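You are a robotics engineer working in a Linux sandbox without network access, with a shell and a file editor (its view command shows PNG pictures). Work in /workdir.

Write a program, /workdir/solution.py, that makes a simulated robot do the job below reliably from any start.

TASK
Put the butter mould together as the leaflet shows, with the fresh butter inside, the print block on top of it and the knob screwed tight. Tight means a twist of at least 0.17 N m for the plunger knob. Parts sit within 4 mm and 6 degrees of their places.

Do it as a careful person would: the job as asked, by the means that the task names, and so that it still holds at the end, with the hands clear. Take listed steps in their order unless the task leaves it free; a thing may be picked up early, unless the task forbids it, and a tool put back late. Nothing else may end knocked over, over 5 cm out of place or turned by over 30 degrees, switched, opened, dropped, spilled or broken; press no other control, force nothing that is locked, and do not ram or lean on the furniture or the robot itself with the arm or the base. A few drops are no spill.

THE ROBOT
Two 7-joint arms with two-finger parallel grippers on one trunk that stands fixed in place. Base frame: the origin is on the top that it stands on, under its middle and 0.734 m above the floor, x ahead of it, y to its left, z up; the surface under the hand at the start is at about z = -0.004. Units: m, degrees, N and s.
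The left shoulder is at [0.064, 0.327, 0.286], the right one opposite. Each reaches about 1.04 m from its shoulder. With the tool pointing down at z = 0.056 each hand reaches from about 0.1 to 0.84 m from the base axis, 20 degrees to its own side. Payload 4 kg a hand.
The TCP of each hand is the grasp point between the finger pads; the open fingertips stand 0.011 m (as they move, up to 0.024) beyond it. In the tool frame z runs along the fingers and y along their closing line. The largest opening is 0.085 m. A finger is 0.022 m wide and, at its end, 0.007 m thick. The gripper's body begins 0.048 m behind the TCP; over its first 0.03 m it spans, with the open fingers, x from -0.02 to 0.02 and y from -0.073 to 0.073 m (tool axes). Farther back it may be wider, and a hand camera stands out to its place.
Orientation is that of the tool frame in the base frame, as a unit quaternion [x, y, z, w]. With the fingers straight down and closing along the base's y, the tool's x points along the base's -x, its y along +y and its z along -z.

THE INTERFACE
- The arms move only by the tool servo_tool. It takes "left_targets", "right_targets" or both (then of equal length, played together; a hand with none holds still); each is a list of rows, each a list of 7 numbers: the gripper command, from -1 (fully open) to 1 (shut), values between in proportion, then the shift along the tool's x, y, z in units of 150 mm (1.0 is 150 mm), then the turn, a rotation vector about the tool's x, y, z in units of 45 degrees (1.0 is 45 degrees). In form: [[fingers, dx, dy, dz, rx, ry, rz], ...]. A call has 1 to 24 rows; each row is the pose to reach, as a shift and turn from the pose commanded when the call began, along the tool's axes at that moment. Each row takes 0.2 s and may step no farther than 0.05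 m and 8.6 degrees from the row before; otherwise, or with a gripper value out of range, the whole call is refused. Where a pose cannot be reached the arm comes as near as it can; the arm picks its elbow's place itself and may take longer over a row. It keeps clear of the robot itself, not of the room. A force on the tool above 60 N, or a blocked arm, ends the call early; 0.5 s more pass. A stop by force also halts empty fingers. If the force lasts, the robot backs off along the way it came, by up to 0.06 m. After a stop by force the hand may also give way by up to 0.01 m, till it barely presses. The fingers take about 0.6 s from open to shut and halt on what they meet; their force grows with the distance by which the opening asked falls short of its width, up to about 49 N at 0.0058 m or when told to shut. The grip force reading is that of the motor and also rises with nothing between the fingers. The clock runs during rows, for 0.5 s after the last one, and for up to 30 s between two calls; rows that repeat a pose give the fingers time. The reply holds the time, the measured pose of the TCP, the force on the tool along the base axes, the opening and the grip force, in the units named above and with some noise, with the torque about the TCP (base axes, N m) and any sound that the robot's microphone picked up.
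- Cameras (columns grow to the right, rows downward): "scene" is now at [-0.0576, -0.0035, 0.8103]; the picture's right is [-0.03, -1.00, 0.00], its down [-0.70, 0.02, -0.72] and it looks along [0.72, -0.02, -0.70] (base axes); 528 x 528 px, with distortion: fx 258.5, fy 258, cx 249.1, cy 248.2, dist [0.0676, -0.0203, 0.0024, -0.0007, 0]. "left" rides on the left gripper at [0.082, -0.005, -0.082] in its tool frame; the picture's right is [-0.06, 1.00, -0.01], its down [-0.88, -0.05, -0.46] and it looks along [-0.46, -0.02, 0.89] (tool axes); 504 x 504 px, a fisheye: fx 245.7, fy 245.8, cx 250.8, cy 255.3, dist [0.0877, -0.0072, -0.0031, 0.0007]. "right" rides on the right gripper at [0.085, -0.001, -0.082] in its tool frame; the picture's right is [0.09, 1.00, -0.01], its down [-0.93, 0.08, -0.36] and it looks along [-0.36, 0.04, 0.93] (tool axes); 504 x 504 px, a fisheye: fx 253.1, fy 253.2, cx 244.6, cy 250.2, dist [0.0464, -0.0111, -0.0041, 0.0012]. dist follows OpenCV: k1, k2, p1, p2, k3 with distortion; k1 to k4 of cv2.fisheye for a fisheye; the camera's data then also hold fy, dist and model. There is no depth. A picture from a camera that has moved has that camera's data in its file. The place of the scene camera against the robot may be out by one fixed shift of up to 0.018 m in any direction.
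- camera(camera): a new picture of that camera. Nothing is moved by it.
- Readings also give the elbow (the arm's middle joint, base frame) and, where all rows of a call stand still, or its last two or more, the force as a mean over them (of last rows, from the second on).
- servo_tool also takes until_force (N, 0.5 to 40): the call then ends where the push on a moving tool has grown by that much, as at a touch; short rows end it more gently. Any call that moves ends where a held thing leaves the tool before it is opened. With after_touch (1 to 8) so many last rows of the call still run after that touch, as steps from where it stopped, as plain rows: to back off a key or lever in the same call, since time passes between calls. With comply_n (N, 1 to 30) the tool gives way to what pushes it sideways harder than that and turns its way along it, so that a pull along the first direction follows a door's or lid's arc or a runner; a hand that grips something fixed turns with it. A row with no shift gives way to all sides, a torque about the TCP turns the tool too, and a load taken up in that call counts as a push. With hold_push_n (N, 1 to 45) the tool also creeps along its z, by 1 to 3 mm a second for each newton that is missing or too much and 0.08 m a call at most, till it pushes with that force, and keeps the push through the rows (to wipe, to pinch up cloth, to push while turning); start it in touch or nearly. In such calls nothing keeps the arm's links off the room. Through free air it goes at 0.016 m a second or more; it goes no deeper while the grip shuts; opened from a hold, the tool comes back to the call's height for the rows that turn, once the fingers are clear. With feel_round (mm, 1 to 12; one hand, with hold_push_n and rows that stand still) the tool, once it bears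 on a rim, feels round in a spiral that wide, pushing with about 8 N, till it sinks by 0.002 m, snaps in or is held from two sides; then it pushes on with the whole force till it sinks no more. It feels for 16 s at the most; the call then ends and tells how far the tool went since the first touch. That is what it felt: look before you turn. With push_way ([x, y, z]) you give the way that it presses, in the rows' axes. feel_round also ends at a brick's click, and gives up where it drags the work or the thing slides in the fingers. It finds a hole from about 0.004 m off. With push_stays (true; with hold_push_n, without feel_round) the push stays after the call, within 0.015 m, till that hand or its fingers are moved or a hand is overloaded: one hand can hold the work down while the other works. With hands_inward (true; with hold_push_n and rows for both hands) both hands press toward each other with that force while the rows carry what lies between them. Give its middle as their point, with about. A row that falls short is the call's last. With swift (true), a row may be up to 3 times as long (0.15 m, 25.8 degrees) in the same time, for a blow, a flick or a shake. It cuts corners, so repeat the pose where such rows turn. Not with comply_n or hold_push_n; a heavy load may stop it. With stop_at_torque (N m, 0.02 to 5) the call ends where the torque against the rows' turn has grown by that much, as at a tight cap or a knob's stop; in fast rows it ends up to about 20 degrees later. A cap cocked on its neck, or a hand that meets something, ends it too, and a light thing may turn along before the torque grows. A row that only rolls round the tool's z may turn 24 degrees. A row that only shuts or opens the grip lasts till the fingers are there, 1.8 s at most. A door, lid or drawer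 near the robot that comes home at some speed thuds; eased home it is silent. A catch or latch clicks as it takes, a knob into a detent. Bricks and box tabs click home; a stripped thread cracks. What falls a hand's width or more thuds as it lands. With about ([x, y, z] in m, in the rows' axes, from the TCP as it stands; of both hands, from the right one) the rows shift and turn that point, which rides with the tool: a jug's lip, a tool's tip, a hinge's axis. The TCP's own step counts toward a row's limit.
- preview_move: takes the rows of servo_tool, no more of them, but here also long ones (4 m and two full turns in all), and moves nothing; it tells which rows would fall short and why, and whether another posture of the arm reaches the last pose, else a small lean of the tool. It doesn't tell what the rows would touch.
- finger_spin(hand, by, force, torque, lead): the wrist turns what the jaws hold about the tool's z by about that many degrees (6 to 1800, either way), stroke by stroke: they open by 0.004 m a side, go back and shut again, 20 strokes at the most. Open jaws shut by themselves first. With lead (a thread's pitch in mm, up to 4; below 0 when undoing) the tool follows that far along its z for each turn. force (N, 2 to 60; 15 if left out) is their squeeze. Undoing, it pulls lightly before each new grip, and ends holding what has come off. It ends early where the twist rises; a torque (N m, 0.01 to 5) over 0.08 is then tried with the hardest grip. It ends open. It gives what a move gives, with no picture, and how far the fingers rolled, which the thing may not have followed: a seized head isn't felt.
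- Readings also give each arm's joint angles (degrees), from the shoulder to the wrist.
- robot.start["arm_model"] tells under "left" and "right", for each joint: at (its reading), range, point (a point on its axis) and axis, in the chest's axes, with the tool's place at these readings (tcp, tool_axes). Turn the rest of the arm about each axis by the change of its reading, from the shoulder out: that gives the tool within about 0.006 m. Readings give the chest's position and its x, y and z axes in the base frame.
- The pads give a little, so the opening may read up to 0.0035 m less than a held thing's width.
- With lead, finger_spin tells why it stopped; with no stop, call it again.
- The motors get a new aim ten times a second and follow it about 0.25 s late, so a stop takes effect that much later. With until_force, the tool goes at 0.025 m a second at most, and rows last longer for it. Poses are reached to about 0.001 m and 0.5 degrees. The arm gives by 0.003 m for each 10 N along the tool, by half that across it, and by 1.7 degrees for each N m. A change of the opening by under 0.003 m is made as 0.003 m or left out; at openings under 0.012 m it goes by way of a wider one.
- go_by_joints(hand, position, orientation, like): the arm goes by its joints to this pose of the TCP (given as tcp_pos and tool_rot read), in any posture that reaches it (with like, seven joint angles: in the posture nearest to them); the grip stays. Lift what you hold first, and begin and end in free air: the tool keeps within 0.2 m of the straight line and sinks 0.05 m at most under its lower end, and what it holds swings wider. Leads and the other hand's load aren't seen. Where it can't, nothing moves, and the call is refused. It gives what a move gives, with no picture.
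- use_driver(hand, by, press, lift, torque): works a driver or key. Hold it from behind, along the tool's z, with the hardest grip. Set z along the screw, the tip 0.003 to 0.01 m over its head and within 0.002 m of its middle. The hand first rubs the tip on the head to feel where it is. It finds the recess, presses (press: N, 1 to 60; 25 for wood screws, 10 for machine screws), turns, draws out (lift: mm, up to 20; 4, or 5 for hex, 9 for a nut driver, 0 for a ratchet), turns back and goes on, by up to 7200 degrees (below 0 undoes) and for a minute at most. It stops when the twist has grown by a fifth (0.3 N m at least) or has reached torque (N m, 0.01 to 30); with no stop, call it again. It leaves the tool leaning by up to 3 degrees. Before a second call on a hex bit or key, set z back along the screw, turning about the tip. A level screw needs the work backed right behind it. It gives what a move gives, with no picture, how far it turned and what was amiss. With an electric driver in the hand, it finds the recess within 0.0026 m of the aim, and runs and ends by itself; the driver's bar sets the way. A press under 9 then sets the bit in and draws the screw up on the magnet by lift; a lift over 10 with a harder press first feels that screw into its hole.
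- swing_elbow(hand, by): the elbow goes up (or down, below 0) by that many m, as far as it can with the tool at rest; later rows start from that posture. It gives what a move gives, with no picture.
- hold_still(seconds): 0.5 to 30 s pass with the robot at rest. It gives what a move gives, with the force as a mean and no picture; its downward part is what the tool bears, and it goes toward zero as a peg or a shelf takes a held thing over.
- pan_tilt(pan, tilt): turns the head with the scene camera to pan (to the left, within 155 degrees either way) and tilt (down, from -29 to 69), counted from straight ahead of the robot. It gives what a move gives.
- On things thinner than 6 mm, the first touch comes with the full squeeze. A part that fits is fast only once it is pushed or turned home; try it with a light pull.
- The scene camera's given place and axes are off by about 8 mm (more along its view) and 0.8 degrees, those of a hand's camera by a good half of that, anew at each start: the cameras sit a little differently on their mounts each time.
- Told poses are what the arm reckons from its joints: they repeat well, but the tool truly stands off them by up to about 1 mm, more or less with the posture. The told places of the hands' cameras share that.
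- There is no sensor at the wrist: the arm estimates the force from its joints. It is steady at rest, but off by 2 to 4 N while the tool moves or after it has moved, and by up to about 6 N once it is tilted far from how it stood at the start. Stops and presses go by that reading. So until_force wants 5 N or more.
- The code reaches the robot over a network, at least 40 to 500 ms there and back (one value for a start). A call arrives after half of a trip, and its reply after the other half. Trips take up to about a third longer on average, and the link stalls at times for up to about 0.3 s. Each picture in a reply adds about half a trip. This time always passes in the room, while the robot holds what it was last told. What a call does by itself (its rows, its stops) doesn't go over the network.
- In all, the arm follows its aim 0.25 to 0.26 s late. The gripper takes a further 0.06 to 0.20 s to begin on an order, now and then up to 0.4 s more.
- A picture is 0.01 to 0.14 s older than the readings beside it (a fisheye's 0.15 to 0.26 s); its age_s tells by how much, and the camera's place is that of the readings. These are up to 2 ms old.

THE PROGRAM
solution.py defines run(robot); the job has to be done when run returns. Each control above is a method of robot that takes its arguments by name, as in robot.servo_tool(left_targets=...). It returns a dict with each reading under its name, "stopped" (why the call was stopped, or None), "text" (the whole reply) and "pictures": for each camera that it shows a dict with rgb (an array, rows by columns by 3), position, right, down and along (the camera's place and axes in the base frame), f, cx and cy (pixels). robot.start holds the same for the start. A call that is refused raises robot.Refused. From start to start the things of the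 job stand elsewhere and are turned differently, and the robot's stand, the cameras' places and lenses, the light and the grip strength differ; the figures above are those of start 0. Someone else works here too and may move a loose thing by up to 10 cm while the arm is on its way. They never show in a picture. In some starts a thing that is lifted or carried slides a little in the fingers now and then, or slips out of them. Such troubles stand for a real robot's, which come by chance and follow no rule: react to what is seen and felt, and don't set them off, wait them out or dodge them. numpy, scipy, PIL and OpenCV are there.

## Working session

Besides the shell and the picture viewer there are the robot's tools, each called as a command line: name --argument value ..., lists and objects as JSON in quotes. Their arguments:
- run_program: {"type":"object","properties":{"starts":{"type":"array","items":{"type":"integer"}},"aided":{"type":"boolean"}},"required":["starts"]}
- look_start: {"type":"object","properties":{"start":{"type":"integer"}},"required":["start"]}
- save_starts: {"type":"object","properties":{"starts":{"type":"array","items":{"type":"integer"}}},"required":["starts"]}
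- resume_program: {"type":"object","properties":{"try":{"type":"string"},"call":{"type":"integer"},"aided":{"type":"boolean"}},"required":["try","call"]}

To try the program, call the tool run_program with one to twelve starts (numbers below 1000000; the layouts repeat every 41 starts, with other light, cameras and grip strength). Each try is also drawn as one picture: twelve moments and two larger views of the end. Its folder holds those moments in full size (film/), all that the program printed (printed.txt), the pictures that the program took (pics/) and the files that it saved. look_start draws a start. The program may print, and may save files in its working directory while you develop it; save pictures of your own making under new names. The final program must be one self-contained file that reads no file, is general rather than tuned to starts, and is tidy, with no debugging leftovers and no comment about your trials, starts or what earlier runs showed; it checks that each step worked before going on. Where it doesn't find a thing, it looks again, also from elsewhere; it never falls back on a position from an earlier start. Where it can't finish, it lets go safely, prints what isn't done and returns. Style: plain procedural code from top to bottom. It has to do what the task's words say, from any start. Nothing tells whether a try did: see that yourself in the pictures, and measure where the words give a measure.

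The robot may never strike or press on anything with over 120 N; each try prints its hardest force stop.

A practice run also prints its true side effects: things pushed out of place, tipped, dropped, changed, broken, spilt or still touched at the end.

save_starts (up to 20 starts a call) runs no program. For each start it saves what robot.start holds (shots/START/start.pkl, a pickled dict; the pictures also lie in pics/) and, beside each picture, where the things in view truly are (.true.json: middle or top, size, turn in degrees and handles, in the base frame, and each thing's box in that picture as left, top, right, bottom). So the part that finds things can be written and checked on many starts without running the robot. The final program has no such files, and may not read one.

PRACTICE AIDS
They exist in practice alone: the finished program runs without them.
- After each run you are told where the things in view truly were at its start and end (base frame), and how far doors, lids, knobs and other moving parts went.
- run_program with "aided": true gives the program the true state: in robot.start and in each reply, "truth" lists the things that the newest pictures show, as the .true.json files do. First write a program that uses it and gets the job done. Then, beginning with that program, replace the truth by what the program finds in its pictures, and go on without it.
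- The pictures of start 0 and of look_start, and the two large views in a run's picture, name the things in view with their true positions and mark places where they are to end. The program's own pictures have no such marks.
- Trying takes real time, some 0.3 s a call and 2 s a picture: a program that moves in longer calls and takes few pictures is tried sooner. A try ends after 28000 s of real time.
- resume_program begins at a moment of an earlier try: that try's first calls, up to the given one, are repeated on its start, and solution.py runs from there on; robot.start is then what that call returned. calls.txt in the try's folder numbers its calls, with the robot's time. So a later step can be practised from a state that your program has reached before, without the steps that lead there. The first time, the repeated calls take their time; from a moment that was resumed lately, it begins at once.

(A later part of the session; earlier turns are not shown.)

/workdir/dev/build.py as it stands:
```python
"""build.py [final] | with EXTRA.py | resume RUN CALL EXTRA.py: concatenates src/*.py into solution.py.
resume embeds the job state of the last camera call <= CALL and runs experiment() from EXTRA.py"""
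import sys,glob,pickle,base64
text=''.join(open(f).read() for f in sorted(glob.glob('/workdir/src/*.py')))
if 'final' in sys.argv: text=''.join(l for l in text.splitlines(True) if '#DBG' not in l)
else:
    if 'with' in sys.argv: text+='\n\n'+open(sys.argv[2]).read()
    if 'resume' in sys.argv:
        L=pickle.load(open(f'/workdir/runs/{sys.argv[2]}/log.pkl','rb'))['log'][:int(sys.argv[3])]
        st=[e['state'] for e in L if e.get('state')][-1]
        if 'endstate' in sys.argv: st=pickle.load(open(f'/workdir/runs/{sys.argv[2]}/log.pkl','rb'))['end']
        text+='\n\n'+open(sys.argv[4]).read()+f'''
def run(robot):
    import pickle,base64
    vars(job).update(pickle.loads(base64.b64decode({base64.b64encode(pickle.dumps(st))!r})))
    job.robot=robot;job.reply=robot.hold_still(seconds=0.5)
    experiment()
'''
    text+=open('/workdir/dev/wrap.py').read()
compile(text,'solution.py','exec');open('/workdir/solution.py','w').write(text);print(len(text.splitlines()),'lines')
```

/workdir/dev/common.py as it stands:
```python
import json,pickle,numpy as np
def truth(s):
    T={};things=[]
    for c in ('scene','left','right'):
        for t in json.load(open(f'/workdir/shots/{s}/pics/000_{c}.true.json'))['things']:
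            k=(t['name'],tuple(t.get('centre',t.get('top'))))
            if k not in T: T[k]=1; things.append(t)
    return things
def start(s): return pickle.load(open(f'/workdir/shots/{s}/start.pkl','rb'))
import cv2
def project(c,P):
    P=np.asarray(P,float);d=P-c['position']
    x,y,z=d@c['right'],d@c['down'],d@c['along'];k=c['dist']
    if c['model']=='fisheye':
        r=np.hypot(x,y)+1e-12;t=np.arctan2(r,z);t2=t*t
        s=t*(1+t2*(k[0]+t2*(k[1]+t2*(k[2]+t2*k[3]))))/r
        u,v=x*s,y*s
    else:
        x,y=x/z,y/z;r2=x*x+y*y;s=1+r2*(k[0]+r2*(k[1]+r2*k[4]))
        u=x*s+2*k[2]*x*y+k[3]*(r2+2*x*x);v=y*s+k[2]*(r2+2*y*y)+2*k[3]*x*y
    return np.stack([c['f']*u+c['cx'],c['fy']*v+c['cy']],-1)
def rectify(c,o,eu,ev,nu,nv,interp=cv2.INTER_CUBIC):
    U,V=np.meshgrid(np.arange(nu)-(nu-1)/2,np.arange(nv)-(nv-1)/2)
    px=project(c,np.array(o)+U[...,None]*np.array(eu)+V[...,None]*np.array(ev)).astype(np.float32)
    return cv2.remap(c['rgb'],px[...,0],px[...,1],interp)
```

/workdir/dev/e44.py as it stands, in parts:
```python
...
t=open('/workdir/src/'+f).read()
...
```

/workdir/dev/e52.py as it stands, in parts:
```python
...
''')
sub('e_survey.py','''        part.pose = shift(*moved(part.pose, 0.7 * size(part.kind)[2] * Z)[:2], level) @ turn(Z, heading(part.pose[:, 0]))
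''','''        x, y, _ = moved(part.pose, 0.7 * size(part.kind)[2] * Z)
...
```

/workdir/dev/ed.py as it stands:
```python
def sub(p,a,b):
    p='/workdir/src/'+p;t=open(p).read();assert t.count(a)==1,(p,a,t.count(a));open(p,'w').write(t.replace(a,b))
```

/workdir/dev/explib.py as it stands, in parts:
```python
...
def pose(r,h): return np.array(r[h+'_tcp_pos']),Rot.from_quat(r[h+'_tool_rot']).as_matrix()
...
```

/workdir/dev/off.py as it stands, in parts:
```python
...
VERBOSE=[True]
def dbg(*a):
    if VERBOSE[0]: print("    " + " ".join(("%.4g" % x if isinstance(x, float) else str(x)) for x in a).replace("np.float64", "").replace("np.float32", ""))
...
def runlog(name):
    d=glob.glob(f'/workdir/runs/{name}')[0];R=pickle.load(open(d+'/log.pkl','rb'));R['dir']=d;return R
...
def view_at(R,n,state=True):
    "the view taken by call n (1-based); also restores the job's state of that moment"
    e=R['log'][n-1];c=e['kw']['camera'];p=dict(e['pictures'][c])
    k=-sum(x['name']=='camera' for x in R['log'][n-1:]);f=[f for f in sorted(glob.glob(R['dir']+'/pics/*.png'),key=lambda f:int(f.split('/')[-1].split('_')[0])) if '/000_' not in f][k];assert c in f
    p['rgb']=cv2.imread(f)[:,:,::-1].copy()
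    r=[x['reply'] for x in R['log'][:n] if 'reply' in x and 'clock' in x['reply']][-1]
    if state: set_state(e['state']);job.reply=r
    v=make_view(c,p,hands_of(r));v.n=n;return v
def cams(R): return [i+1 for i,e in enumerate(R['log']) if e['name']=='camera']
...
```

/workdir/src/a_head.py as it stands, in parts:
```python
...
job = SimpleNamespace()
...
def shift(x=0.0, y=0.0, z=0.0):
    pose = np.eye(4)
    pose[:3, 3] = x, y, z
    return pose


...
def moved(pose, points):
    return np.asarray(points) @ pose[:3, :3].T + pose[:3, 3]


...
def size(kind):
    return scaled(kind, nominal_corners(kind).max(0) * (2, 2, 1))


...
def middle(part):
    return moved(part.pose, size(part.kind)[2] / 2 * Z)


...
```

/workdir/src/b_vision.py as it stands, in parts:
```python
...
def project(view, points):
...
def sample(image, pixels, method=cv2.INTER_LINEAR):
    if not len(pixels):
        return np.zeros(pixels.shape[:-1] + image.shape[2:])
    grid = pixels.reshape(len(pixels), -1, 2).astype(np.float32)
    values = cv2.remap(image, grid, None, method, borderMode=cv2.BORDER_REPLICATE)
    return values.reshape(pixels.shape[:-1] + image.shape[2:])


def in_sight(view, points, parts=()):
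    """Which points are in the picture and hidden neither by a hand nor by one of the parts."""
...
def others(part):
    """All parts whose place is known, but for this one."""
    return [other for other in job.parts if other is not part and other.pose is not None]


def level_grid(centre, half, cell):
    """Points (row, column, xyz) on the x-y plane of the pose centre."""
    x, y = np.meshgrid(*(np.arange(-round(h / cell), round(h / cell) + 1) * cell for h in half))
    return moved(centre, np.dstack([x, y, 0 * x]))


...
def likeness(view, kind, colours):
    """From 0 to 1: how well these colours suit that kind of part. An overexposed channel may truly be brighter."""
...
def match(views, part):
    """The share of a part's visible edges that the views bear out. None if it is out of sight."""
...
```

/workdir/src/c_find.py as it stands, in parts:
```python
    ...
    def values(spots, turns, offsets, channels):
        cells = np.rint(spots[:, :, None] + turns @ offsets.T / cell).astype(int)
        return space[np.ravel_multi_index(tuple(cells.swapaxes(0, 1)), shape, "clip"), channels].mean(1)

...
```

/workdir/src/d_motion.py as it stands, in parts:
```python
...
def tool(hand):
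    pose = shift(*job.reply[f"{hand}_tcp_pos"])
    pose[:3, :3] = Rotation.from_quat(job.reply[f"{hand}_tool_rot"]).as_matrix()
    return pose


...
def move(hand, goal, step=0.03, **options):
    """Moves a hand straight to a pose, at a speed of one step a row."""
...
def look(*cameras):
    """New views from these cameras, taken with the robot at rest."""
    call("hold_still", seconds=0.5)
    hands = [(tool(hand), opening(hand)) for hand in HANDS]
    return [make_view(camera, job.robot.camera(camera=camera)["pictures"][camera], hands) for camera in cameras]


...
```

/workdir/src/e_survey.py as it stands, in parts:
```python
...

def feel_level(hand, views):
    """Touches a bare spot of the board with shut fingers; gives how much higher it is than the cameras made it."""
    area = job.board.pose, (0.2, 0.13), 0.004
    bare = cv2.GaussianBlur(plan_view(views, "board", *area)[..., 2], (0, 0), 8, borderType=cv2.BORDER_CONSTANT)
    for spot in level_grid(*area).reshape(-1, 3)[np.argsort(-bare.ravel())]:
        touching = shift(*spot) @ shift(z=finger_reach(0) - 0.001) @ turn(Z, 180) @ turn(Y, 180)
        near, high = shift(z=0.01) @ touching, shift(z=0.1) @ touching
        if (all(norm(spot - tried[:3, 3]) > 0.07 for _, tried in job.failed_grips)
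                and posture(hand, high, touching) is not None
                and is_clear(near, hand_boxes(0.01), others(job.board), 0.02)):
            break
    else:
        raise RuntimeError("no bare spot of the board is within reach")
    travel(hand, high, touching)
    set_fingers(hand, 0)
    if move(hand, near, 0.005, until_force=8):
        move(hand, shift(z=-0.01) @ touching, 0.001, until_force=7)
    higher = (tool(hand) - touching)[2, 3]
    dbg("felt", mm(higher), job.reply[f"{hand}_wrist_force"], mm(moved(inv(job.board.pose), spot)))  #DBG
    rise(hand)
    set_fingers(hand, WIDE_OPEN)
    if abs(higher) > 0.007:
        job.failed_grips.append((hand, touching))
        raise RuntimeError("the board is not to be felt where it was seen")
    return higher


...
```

```bash
cd /workdir/dev && python3 - <<'E'
from ed import sub
sub('e_survey.py','''    if move(hand, near, 0.005, until_force=8):
        move(hand, shift(z=-0.01) @ touching, 0.001, until_force=7)
''','''    if all(is_bare(*look(hand), spot) and move(hand, shift(z=height) @ touching, 0.005, until_force=6)
           for height in (0.045, 0.01)):
        move(hand, shift(z=-0.01) @ touching, 0.001, until_force=7)
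''')
sub('e_survey.py','''def feel_level(hand, views):''','''def is_bare(view, spot):
    """Whether a view shows only the black board around a spot, lit or in shadow."""
    points = level_grid(shift(*spot), (0.02, 0.02), 0.002).reshape(-1, 3)
    colours = sample(view.image, project(view, points[in_sight(view, points)]))
    dbg("bare", len(colours), [round(float(np.mean(np.max([likeness(view, "board", colours * gain) for gain in gains], axis=0) > 0.3)), 2) for gains in ((1,), (0.7, 1, 1.6))])  #DBG
    return np.mean(np.max([likeness(view, "board", colours * gain) for gain in (0.7, 1, 1.6)], axis=0) > 0.3) > 0.85


def feel_level(hand, views):''')
sub('e_survey.py','raise RuntimeError("the board is not to be felt where it was seen")','raise RuntimeError("the board could not be touched at the chosen spot")')
E
cat > t57.py <<'E'
"is_bare on logged low views: bare spots against spots under known parts"
from off import *
VERBOSE[0]=False
def share(view,spot):
    points = level_grid(shift(*spot), (0.02, 0.02), 0.002).reshape(-1, 3)
    points=points[in_sight(view, points)]
    if len(points)<150: return None
    colours = sample(view.image, project(view, points))
    return np.mean(np.max([likeness(view, "board", colours * gain) for gain in (0.7, 1, 1.6)], axis=0) > 0.3)
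for d in sorted(glob.glob('../runs/05[03]_*')+glob.glob('../runs/049_*')):
    R=runlog(d.split('/')[-1]);L=R['log'];B=[];P={}
    for n in cams(R):
        st=L[n-1]['state']
        if not st['surveyed'] or st['held'] or L[n-1]['kw']['camera']!='right' or not st['failed_grips'] or not st['doubted'] or any(p.pose is None for p in st['loose']): continue
        v=view_at(R,n);t=tool('right')[:3,3];z=job.board.pose[2,3];part=job.doubted[0]
        if t[2]>.13: continue
        if (match([v],part) or 0)>.7: P[part.kind]=round(share(v,(*middle(part)[:2],z)) or 0,2)
        for dx,dy in product(np.arange(-.09,.1,.03),repeat=2):
            spot=np.array([t[0]+dx,t[1]+dy,z]);pts=level_grid(shift(*spot),(.03,.03),.005).reshape(-1,3)+(0,0,.001)
            loc=moved(inv(job.board.pose),pts)
            if (np.abs(loc[:,:2])<size('board')[:2]/2).all() and in_sight(v,pts,others(None)).all() and loc[:,1].min()>-.045: B.append(share(v,spot))
    print(d.split('/')[-1],len(B),np.round(np.percentile(B,[0,10,50]),2) if B else '',max(P.values()) if P else '')
E
python3 t57.py
```

```text
049_start101 11 [1. 1. 1.] 0.35
049_start102 2 [1. 1. 1.] 0.56
049_start103 5 [1. 1. 1.] 0.52
049_start104 8 [1. 1. 1.] 0.56
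049_start105 8 [1. 1. 1.] 0.48
049_start106 4 [1. 1. 1.] 0.51
049_start20486 6 [1. 1. 1.] 0.49
049_start68 4 [1. 1. 1.] 0.5
049_start7007 8 [1. 1. 1.] 0.53
049_start75 0  0.31
050_start107 1 [1. 1. 1.] 0.34
050_start108 6 [1. 1. 1.] 0.46
050_start109 8 [1. 1. 1.] 0.5
050_start110 4 [1. 1. 1.] 0.57
050_start111 3 [1. 1. 1.] 0.55
050_start112 3 [1. 1. 1.] 0.55
050_start113 5 [1. 1. 1.] 0.55
050_start114 10 [1. 1. 1.] 0.57
050_start115 4 [1. 1. 1.] 0.98
050_start116 2 [1. 1. 1.] 0.31
053_start117 3 [1. 1. 1.] 0.33
053_start118 6 [1. 1. 1.] 0.52
053_start119 7 [1. 1. 1.] 0.54
053_start120 5 [1. 1. 1.] 0.56
053_start121 0  0.33
053_start122 4 [1. 1. 1.] 0.36
053_start123 6 [1. 1. 1.] 0.38
053_start124 2 [1. 1. 1.] 0.57
053_start125 1 [1. 1. 1.] 0.55
053_start126 4 [1. 1. 1.] 0.32
```

```bash
cd /workdir && python3 dev/build.py && wc -l solution.py && sed -n 1,400p src/e_survey.py
```

```text
1898 lines
1898 solution.py
# ---------------------------------------------------------------- learning where everything is

FOUND = 0.55
RESTING = spread((4, 4, 0.05), (0.05, 0.05, 4))


def missing():
    return [part for part in job.loose if part.pose is None]


def settle(part):
    """A part that nearly stands on the board does stand on it."""
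    level = job.base.pose[2, 3]
    if lean(part.pose[:3, 2]) < 3.5 and abs(part.pose[2, 3] - level) < 0.003:
        x, y, _ = moved(part.pose, 0.7 * size(part.kind)[2] * Z)
        part.pose = shift(x, y, level) @ turn(Z, heading(part.pose[:, 0]))


def identify(views):
    """Finds the parts that stand on the board, then those across its edge, then those on the table."""
    for drop in scaled("board", (0, 6, 12)):
        for kinds in (("side", "end", "print block", "butter"), ("yoke", "knob")):
            guesses = [guess for kind in kinds if kind in [part.kind for part in missing()]
                       for guess in standing_guesses(views, kind, job.board.pose @ shift(z=-drop), (0.5, 0.27))]
            dbg("identify", drop, [(g.kind, round(s, 2), mm(middle(g))) for s, g in guesses if s > 0.35])  #DBG
            for score, guess in sorted(guesses, key=lambda entry: -entry[0]):
                wanted = [part for part in missing() if part.kind == guess.kind]
                if wanted and score > FOUND and not overlaps(guess):
                    wanted[0].pose = guess.pose
                    settle(wanted[0])
                    if guess.kind == "side":
                        face_grooves(views, wanted[0])


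def board_views(hand):
    way = 1 if hand == "left" else -1
    return look_from(hand, [viewpoint(job.board.pose, way * x, y, 0.315, yaw)
                            for x, (y, yaw) in product((0.1, 0.33), ((0.12, -90), (-0.14, 90)))])


def base_views(hand):
    way = 1 if hand == "left" else -1
    stations = ((0, 0.02, 0.225, -90, -15), (way * 0.13, 0, 0.21, 90 + way * 90, 20),
                (0, -0.13, 0.21, 90, 20), (-way * 0.06, 0, 0.225, 90 - way * 90, 0))
    return look_from(hand, [viewpoint(job.base.pose, *station) for station in stations])


def is_bare(view, spot):
    """Whether a view shows only the black board around a spot, lit or in shadow."""
    points = level_grid(shift(*spot), (0.02, 0.02), 0.002).reshape(-1, 3)
    colours = sample(view.image, project(view, points[in_sight(view, points)]))
    dbg("bare", len(colours), [round(float(np.mean(np.max([likeness(view, "board", colours * gain) for gain in gains], axis=0) > 0.3)), 2) for gains in ((1,), (0.7, 1, 1.6))])  #DBG
    return np.mean(np.max([likeness(view, "board", colours * gain) for gain in (0.7, 1, 1.6)], axis=0) > 0.3) > 0.85


def feel_level(hand, views):
    """Touches a bare spot of the board with shut fingers; gives how much higher it is than the cameras made it."""
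    area = job.board.pose, (0.2, 0.13), 0.004
    bare = cv2.GaussianBlur(plan_view(views, "board", *area)[..., 2], (0, 0), 8, borderType=cv2.BORDER_CONSTANT)
    for spot in level_grid(*area).reshape(-1, 3)[np.argsort(-bare.ravel())]:
        touching = shift(*spot) @ shift(z=finger_reach(0) - 0.001) @ turn(Z, 180) @ turn(Y, 180)
        near, high = shift(z=0.01) @ touching, shift(z=0.1) @ touching
        if (all(norm(spot - tried[:3, 3]) > 0.07 for _, tried in job.failed_grips)
                and posture(hand, high, touching) is not None
                and is_clear(near, hand_boxes(0.01), others(job.board), 0.02)):
            break
    else:
        raise RuntimeError("no bare spot of the board is within reach")
    travel(hand, high, touching)
    set_fingers(hand, 0)
    if all(is_bare(*look(hand), spot) and move(hand, shift(z=height) @ touching, 0.005, until_force=6)
           for height in (0.045, 0.01)):
        move(hand, shift(z=-0.01) @ touching, 0.001, until_force=7)
    higher = (tool(hand) - touching)[2, 3]
    dbg("felt", mm(higher), job.reply[f"{hand}_wrist_force"], mm(moved(inv(job.board.pose), spot)))  #DBG
    rise(hand)
    set_fingers(hand, WIDE_OPEN)
    if abs(higher) > 0.007:
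        job.failed_grips.append((hand, touching))
        raise RuntimeError("the board could not be touched at the chosen spot")
    return higher


def survey():
    """Finds the board, the base and the parts, and with them the parts' scale and how the cameras sit."""
    job.scale, job.mount = 0.97, dict.fromkeys((*HANDS, "scene"), np.eye(4))
    for part in job.parts:
        part.pose = None
    hands = [(tool(hand), opening(hand)) for hand in HANDS]
    views = [make_view(name, picture, hands) for name, picture in (job.reply.get("pictures") or {}).items()]
    for hand in HANDS:
        rise(hand, HIGH)
    for hand in HANDS:
        park(hand)
    for pan, tilt in ((0, 58), (25, 50), (-25, 50)):
        call("pan_tilt", pan=pan, tilt=tilt)
        views += look(*job.mount)
        find_board(views)
        if job.board.pose is not None:
            break
    else:
        raise RuntimeError("the work board is not to be seen")
    find_leaflet(views)
    dbg("board", mm(job.board.pose[:3, 3]), heading(job.board.pose[:, 0]), "leaflet", mm(job.leaflet.pose[:3, 3]), heading(job.leaflet.pose[:, 0]))  #DBG

    views = board_views("right") + board_views("left")
    tops = find_rectangles(views, "base", size("base")[:2], job.board.pose @ shift(z=0.03), (0.3, 0.22), 0.004, 1)
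    if not tops:
        raise RuntimeError("the mould's base is not to be seen")
    job.base.pose = tops[0] @ shift(z=-0.03) @ FLIPS[int(tops[0][:, 0] @ job.board.pose[:, 0] < 0)]
    find_leaflet(views)
    close = base_views("left") + base_views("right")
    for reach in (12, 12, 8, 6):
        tried = copies(views + close)
        fit(tried, [job.base], [spread(10, (0.3, 0.3, 3))], (reach, 6, 4), calibrate=True)
    dbg("base", mm(job.base.pose[:3, 3]), heading(job.base.pose[:, 0]), match(tried, job.base), job.scale)  #DBG
    if (match(tried, job.base) or 0) < FOUND:
        raise RuntimeError("the mould's base doesn't look as it should")

    job.board.pose = at_height(job.board.pose, job.base.pose[2, 3])
    ranges = np.arange(-0.05, 0.051, 0.004), np.arange(-0.04, 0.041, 0.004), np.arange(-4, 4.1, 0.5)
    job.board.pose = best_pose(views, job.board, [job.board.pose @ shift(x, y) @ turn(Z, yaw)
                                                  for x, y, yaw in product(*ranges)])
    fit(copies(views), [job.board], [spread((4, 4, 0.001), (0.001, 0.001, 1))])
    find_leaflet(views)
    dbg("board", mm(job.board.pose[:3, 3]), heading(job.board.pose[:, 0]), "leaflet", mm(job.leaflet.pose[:3, 3]), heading(job.leaflet.pose[:, 0]))  #DBG
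    identify(views)
    found = [part for part in [job.base, *job.loose] if part.pose is not None]
    fit(views + close, found, [spread(3, 3)] * len(found), (4, 3, 2, 2), calibrate=True)
    for part in found:
        settle(part)
    for part in missing():
        seek(part)

    correction = shift(z=feel_level("right", views))
    for part in others(None):
        part.pose = correction @ part.pose
    for view in views[0], views[-1]:
        job.mount[view.name] = inv(view.told) @ correction @ view.told @ job.mount[view.name]
    job.surveyed = True
    dbg("survey scale", job.scale, [(p.kind, mm(middle(p)), round(heading(p.pose[:, 0]), 1), round(match(views, p), 2)) for p in found])  #DBG


def track(views, part, belief, least, guesses=()):
    """Measures a part anew near where it was. False, and nothing changed, if it matches by less than least."""
    before = part.pose
    starts = [(0.06, before, (2, 2, 2)), (0, before, (10, 8, 6, 4, 3, 2))]
    starts += [(0, guess, (3, 2, 2, 2)) for guess in guesses]
    results = []
    for trust, start, reaches in starts:
        part.pose, tried = start, copies(views)
        fit(tried, [part], [belief], reaches)
        score = match(tried, part) or 0.0
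        results.append((score + trust, score, part.pose))
    _, score, pose = max(results, key=lambda result: result[0])
    dbg("track", part.kind, " | ".join("%s%.2f %s" % ("*" if r[2] is pose else "", r[1], delta(before, r[2]) if r[2] is pose else "") for i, r in enumerate(results) if i < 2 or r[2] is pose))  #DBG
    part.pose = pose if score >= least else before
    return score >= least


def views_around(point, radius, height, count):
    """Views of a point from all round, by the nearer hand; from other sides after each setback."""
    hand = min(HANDS, key=lambda hand: norm((SHOULDER[hand] - point)[:2]) + 0.3 * norm(tool(hand)[:2, 3] - point[:2]))
    yaws = heading(point - SHOULDER[hand]) + (np.arange(count) + 0.4 * job.setbacks) * 360 / count
    return look_from(hand, [viewpoint(shift(*point[:2]) @ turn(Z, yaw), -radius, 0, height, 0) for yaw in yaws])


def close_views(guess):
    """Views from just high enough for the fingers to pass over the parts nearby."""
    near = [part for part in [guess, job.base, *job.loose]
            if part.pose is not None and norm(middle(part) - middle(guess)) < 0.25]
    top = max(corners(part)[:, 2].max() for part in near)
    return views_around(middle(guess), 0.07, max(0.195, top + 0.125), 3)


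def examine(views, guess):
    """Tells from close views which way up a guess lies; gives how well it matches then, and the fitted part."""
    kind, core = guess.kind, cores(guess.kind)[0].mean(1)
    fitted = [try_pose(views, kind, guess.pose @ about(core, way), spread(4, 6)) for way in LOOKALIKES[kind]]
    dbg("examine", kind, mm(middle(guess)), *("%.2f(%d)" % (s, lean(g.pose[:3, 2])) for s, g in fitted[:8]))  #DBG
    _, guess = max(fitted, key=lambda entry: entry[0] + 0.02 * (lean(entry[1].pose[:3, 2]) < 10) - overlaps(entry[1]))
    if kind == "print block":
        face_stud(views, guess)
    if kind == "butter" and guess.pose[2, 2] < 0:
        guess.pose = flipped(guess, FLIPS[2])
    score, guess = try_pose(views, kind, guess.pose, spread(3, 3))
    return score - 0.5 * overlaps(guess), guess


def distinct(guesses, distance):
    """The guessed parts, best first, but for those that lie near a better one."""
    kept = []
    for _, guess in sorted(guesses, key=lambda entry: -entry[0]):
        if all(norm(middle(guess) - middle(other)) > distance for other in kept):
            kept.append(guess)
    return kept


def seat_guesses(views, kind):
    """Guesses (match, part) for a part that has dropped into an open seat, wholly or part of the way."""
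    guesses = [try_pose(views, kind, shift(z=short) @ seat_pose(seat), spread(4, 4))
               for seat in open_seats() if seat[0] == kind for short in scaled(kind, range(0, WAY_IN[kind], 10))]
    return [(score, guess) for score, guess in guesses if score > 0.7]


def finds_around(point, kind, last):
    """Yields (match, part) for what looks like that kind of part near a point, each one seen from close up."""
    views, centre = views_around(point, 0.12, 0.3, 4), shift(*point[:2], job.board.pose[2, 3])
    guesses = fallen_guesses(views, kind, centre, 0.22) + standing_guesses(views, kind, centre, (0.24, 0.24))
    guesses = [(score, guess) for score, guess in guesses + seat_guesses(views, kind) if not overlaps(guess)]
    if last is not None:
        score, guess = try_pose(views, kind, last, spread(4, 4))
        guesses.append((score + 0.1, guess))
    guesses = [(score, guess) for score, guess in guesses if score > 0.42]
    dbg("seek", kind, mm(point), *("%.2f%s" % (s, np.round(middle(g), 3)) for s, g in sorted(guesses, key=lambda entry: -entry[0])[:3]))  #DBG
    for lead in distinct(guesses, 0.05)[:3]:
        views = close_views(lead)
        rivals = [guess for guess in distinct(guesses, 0.008) if norm(middle(guess) - middle(lead)) < 0.05]
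        yield max((examine(views, rival) for rival in rivals[:3]), key=lambda entry: entry[0])


def seek(part):
    """Finds a part whose place is in doubt: around that place, and unless it is plain there, all over the board."""
    if part.pose is not None:
        part.pose, part.last = None, part.pose
    last, best, pose = part.last, FOUND, None
    points = [] if last is None else [middle(new_part(part.kind, last))]
    points.extend(moved(job.board.pose, np.outer((0, 0.33, -0.33), X)))
    for score, guess in (find for point in points for find in finds_around(point, part.kind, last)):
        dbg("examined", part.kind, score, mm(middle(guess)), lean(guess.pose[:3, 2]))  #DBG
        if score > 0.5 and last is not None and norm((guess.pose - last)[:2, 3]) < 0.14:
            score += 0.08
        if score > best:
            best, pose = score, guess.pose
        if best > 0.68 + 0.03 * job.setbacks:
            break
    if pose is None:
        job.setbacks += 2
        raise RuntimeError(f"the {part.kind} is not to be found")
    part.pose = pose
    settle(part)
```

run_program --starts '[118,124,131,132,133,134]' --aided true

```text
start 118: the program ran to its end; ended at 934 s after 426 calls; force stops 0; side effects: none; picture: runs/054_start118/film.png
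truly, at the start (base frame, m): mould base middle [0.406, 0.115, 0.023], turned 96.0 degrees; long mould side middle [0.394, -0.156, 0.041], turned 96.0 degrees; short mould end middle [0.492, -0.105, 0.035], turned 90.0 degrees; yoke middle [0.602, -0.187, 0.023], turned 152.0 degrees; long mould side middle [0.338, 0.377, 0.041], turned 96.0 degrees; short mould end middle [0.449, 0.319, 0.035], turned -84.0 degrees; yoke middle [0.458, 0.45, 0.023], turned -112.0 degrees; block of fresh butter middle [0.576, 0.21, 0.028], turned 65.0 degrees; print block middle [0.626, -0.051, 0.028], turned -147.0 degrees; plunger knob middle [0.39, 0.341, 0.026], turned 170.0 degrees; butter mould leaflet middle [0.168, 0.051, 0.129], turned 96.0 degrees; black work board middle [0.465, 0.121, 0.008], turned 96.0 degrees
truly, at the end (base frame, m): mould base middle [0.406, 0.114, 0.023], turned 96.0 degrees; long mould side middle [0.439, 0.117, 0.059], turned 96.0 degrees; short mould end middle [0.411, 0.059, 0.065], turned 95.0 degrees; yoke middle [0.413, 0.04, 0.084], turned 96.0 degrees; long mould side middle [0.373, 0.111, 0.059], turned -84.0 degrees; short mould end middle [0.4, 0.169, 0.065], turned -85.0 degrees; yoke middle [0.398, 0.188, 0.084], turned -84.0 degrees; block of fresh butter middle [0.406, 0.114, 0.058], turned -84.0 degrees; print block middle [0.406, 0.113, 0.097], turned -86.0 degrees; plunger knob middle [0.406, 0.113, 0.124], turned 168.0 degrees
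The mould is together and the knob is tight.
cpu 48 calls 426

start 124: the program ran to its end; ended at 1056 s after 475 calls; force stops 0; side effects: none; picture: runs/054_start124/film.png
truly, at the start (base frame, m): mould base middle [0.472, -0.028, 0.018], turned 92.0 degrees; long mould side middle [0.442, -0.289, 0.035], turned 92.0 degrees; short mould end middle [0.541, -0.219, 0.029], turned 92.0 degrees; yoke middle [0.627, -0.242, 0.018], turned 91.0 degrees; long mould side middle [0.425, 0.231, 0.035], turned 92.0 degrees; short mould end middle [0.55, 0.151, 0.029], turned -79.0 degrees; yoke middle [0.542, 0.271, 0.018], turned -143.0 degrees; block of fresh butter middle [0.615, -0.329, 0.023], turned 135.0 degrees; print block middle [0.677, 0.012, 0.023], turned -50.0 degrees; plunger knob middle [0.593, 0.198, 0.021], turned 18.0 degrees; black work board middle [0.53, -0.026, 0.003], turned 92.0 degrees; butter mould leaflet middle [0.221, 0.037, 0.124], turned 88.0 degrees
truly, at the end (base frame, m): mould base middle [0.472, -0.029, 0.018], turned 91.0 degrees; long mould side middle [0.44, -0.029, 0.053], turned -89.0 degrees; short mould end middle [0.472, -0.083, 0.058], turned 90.0 degrees; yoke middle [0.472, -0.101, 0.078], turned 91.0 degrees; long mould side middle [0.504, -0.029, 0.053], turned 91.0 degrees; short mould end middle [0.471, 0.024, 0.058], turned -90.0 degrees; yoke middle [0.47, 0.043, 0.078], turned -89.0 degrees; print block middle [0.472, -0.03, 0.09], turned -91.0 degrees; plunger knob middle [0.472, -0.03, 0.116], turned -1.0 degrees
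Setback: the end slipped out of the fingers.
The mould is together and the knob is tight.
cpu 59 calls 475

start 131: the program ran to its end; ended at 964 s after 423 calls; force stops 0; side effects: none; picture: runs/054_start131/film.png
truly, at the start (base frame, m): mould base middle [0.414, 0.074, 0.025], turned 46.0 degrees; long mould side middle [0.201, -0.092, 0.043], turned 46.0 degrees; short mould end middle [0.324, -0.114, 0.037], turned 46.0 degrees; yoke middle [0.294, -0.278, 0.025], turned -27.0 degrees; long mould side middle [0.557, 0.314, 0.043], turned 51.0 degrees; short mould end middle [0.598, 0.173, 0.037], turned 47.0 degrees; yoke middle [0.722, 0.269, 0.025], turned -88.0 degrees; block of fresh butter middle [0.537, -0.056, 0.03], turned -109.0 degrees; print block middle [0.622, 0.007, 0.03], turned -91.0 degrees; plunger knob middle [0.669, 0.143, 0.028], turned -87.0 degrees
truly, at the end (base frame, m): mould base middle [0.416, 0.073, 0.025], turned 46.0 degrees; long mould side middle [0.44, 0.05, 0.06], turned 46.0 degrees; short mould end middle [0.378, 0.034, 0.066], turned -134.0 degrees; yoke middle [0.468, 0.126, 0.086], turned 46.0 degrees; long mould side middle [0.393, 0.096, 0.06], turned -134.0 degrees; short mould end middle [0.454, 0.113, 0.066], turned 46.0 degrees; yoke middle [0.365, 0.02, 0.086], turned -134.0 degrees; print block middle [0.416, 0.072, 0.099], turned 44.0 degrees; plunger knob middle [0.416, 0.072, 0.125], turned -164.0 degrees; butter mould leaflet middle [0.232, 0.236, 0.131], turned 44.0 degrees
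The mould is together and the knob is tight.
cpu 49 calls 423

start 132: the program ran to its end; ended at 891 s after 423 calls; force stops 0; side effects: none; picture: runs/054_start132/film.png
truly, at the start (base frame, m): mould base middle [0.422, 0.048, 0.024], turned 42.0 degrees; long mould side middle [0.198, -0.098, 0.042], turned 42.0 degrees; short mould end middle [0.318, -0.129, 0.036], turned 42.0 degrees; yoke middle [0.464, -0.191, 0.024], turned 140.0 degrees; long mould side middle [0.594, 0.253, 0.042], turned 42.0 degrees; short mould end middle [0.612, 0.155, 0.036], turned 51.0 degrees; yoke middle [0.702, 0.138, 0.024], turned -135.0 degrees; block of fresh butter middle [0.587, -0.102, 0.029], turned 49.0 degrees; print block middle [0.572, -0.027, 0.029], turned -141.0 degrees; plunger knob middle [0.706, 0.051, 0.027], turned 170.0 degrees; butter mould leaflet middle [0.259, 0.224, 0.13], turned 40.0 degrees; black work board middle [0.461, 0.004, 0.009], turned 42.0 degrees
truly, at the end (base frame, m): mould base middle [0.423, 0.048, 0.024], turned 42.0 degrees; long mould side middle [0.444, 0.023, 0.059], turned 41.0 degrees; short mould end middle [0.382, 0.012, 0.065], turned -139.0 degrees; yoke middle [0.367, -0.001, 0.085], turned -139.0 degrees; long mould side middle [0.401, 0.072, 0.059], turned -139.0 degrees; short mould end middle [0.463, 0.084, 0.065], turned 41.0 degrees; yoke middle [0.478, 0.096, 0.085], turned -139.0 degrees; print block middle [0.422, 0.047, 0.097], turned -137.0 degrees; plunger knob middle [0.422, 0.047, 0.123], turned 155.0 degrees; butter mould leaflet middle [0.259, 0.224, 0.13], turned 40.0 degrees
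The mould is together and the knob is tight.
cpu 49 calls 423

start 133: the program ran to its end; ended at 911 s after 464 calls; force stops 0; side effects: none; picture: runs/054_start133/film.png
truly, at the start (base frame, m): mould base middle [0.439, 0.022, 0.019], turned 43.0 degrees; long mould side middle [0.226, -0.122, 0.036], turned 43.0 degrees; short mould end middle [0.342, -0.151, 0.03], turned 43.0 degrees; yoke middle [0.488, -0.154, 0.019], turned 118.0 degrees; long mould side middle [0.602, 0.223, 0.036], turned -138.0 degrees; short mould end middle [0.62, 0.105, 0.03], turned -137.0 degrees; yoke middle [0.736, 0.193, 0.019], turned 94.0 degrees; block of fresh butter middle [0.343, -0.305, 0.023], turned -142.0 degrees; print block middle [0.606, -0.034, 0.023], turned 81.0 degrees; plunger knob middle [0.666, 0.053, 0.022], turned 177.0 degrees; butter mould leaflet middle [0.28, 0.224, 0.126], turned 47.0 degrees; black work board middle [0.478, -0.019, 0.004], turned 43.0 degrees
truly, at the end (base frame, m): mould base middle [0.441, 0.021, 0.019], turned 42.0 degrees; long mould side middle [0.462, -0.002, 0.053], turned 42.0 degrees; short mould end middle [0.402, -0.014, 0.058], turned -138.0 degrees; yoke middle [0.389, -0.027, 0.077], turned -138.0 degrees; long mould side middle [0.42, 0.045, 0.053], turned -138.0 degrees; short mould end middle [0.48, 0.057, 0.058], turned -138.0 degrees; yoke middle [0.494, 0.069, 0.077], turned 42.0 degrees; print block middle [0.441, 0.021, 0.089], turned 42.0 degrees; plunger knob middle [0.441, 0.021, 0.115], turned -69.0 degrees; butter mould leaflet middle [0.28, 0.224, 0.126], turned 47.0 degrees
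Setback: the knob slipped out of the fingers.
The mould is together and the knob is tight.
cpu 59 calls 464

start 134: the program ran to its end; ended at 1352 s after 587 calls; force stops 0; side effects: none; picture: runs/054_start134/film.png
truly, at the start (base frame, m): mould base middle [0.414, 0.066, 0.018], turned 46.0 degrees; long mould side middle [0.211, -0.089, 0.035], turned 46.0 degrees; short mould end middle [0.327, -0.111, 0.029], turned 46.0 degrees; yoke middle [0.273, -0.241, 0.018], turned -25.0 degrees; long mould side middle [0.564, 0.273, 0.035], turned 46.0 degrees; short mould end middle [0.589, 0.158, 0.029], turned -134.0 degrees; yoke middle [0.658, 0.223, 0.018], turned 74.0 degrees; block of fresh butter middle [0.654, 0.071, 0.022], turned -162.0 degrees; print block middle [0.404, -0.225, 0.022], turned 23.0 degrees; plunger knob middle [0.734, 0.115, 0.021], turned 82.0 degrees; butter mould leaflet middle [0.243, 0.233, 0.125], turned 49.0 degrees; black work board middle [0.455, 0.027, 0.004], turned 46.0 degrees
truly, at the end (base frame, m): mould base middle [0.416, 0.065, 0.018], turned 46.0 degrees; long mould side middle [0.438, 0.043, 0.052], turned 46.0 degrees; short mould end middle [0.379, 0.028, 0.057], turned -135.0 degrees; yoke middle [0.466, 0.115, 0.076], turned -134.0 degrees; long mould side middle [0.394, 0.087, 0.052], turned -134.0 degrees; short mould end middle [0.452, 0.103, 0.057], turned -135.0 degrees; yoke middle [0.367, 0.015, 0.076], turned 46.0 degrees; print block middle [0.416, 0.065, 0.088], turned -134.0 degrees; plunger knob middle [0.416, 0.065, 0.113], turned -109.0 degrees; butter mould leaflet middle [0.243, 0.233, 0.125], turned 49.0 degrees
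Setback: the side slipped out of the fingers.
Setback: the yoke slipped out of the fingers.
Setback: the print block slipped out of the fingers.
The mould is together and the knob is tight.
cpu 89 calls 587
```

```bash
cd /workdir && grep -E "bare|felt" runs/054_*/log.txt
```

```text
runs/054_start118/log.txt:    bare 441 [1.0, 1.0]
runs/054_start118/log.txt:    bare 386 [1.0, 1.0]
runs/054_start118/log.txt:    felt 0.1 [2.5, 2.6, 3.8] [100.0, -40.0, 0.0]
runs/054_start124/log.txt:    bare 441 [1.0, 1.0]
runs/054_start124/log.txt:    bare 399 [1.0, 1.0]
runs/054_start124/log.txt:    felt -0.3 [0.1, -0.6, 0.8] [100.0, -60.0, 0.0]
runs/054_start131/log.txt:    bare 441 [1.0, 1.0]
runs/054_start131/log.txt:    bare 387 [1.0, 1.0]
runs/054_start131/log.txt:    felt -0.1 [0.8, -0.3, 1.6] [120.0, -40.0, -0.0]
runs/054_start132/log.txt:    bare 441 [1.0, 1.0]
runs/054_start132/log.txt:    bare 413 [1.0, 1.0]
runs/054_start132/log.txt:    felt 1.2 [0.2, 1.2, 0.7] [144.0, -44.0, 0.0]
runs/054_start133/log.txt:    bare 441 [1.0, 1.0]
runs/054_start133/log.txt:    bare 384 [1.0, 1.0]
runs/054_start133/log.txt:    felt 0.2 [-0.3, -1.8, 0.7] [16.0, -56.0, -0.0]
runs/054_start134/log.txt:    bare 441 [1.0, 1.0]
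runs/054_start134/log.txt:    bare 371 [1.0, 1.0]
runs/054_start134/log.txt:    felt 0.2 [0.1, -1.0, 1.4] [52.0, -68.0, 0.0]
```

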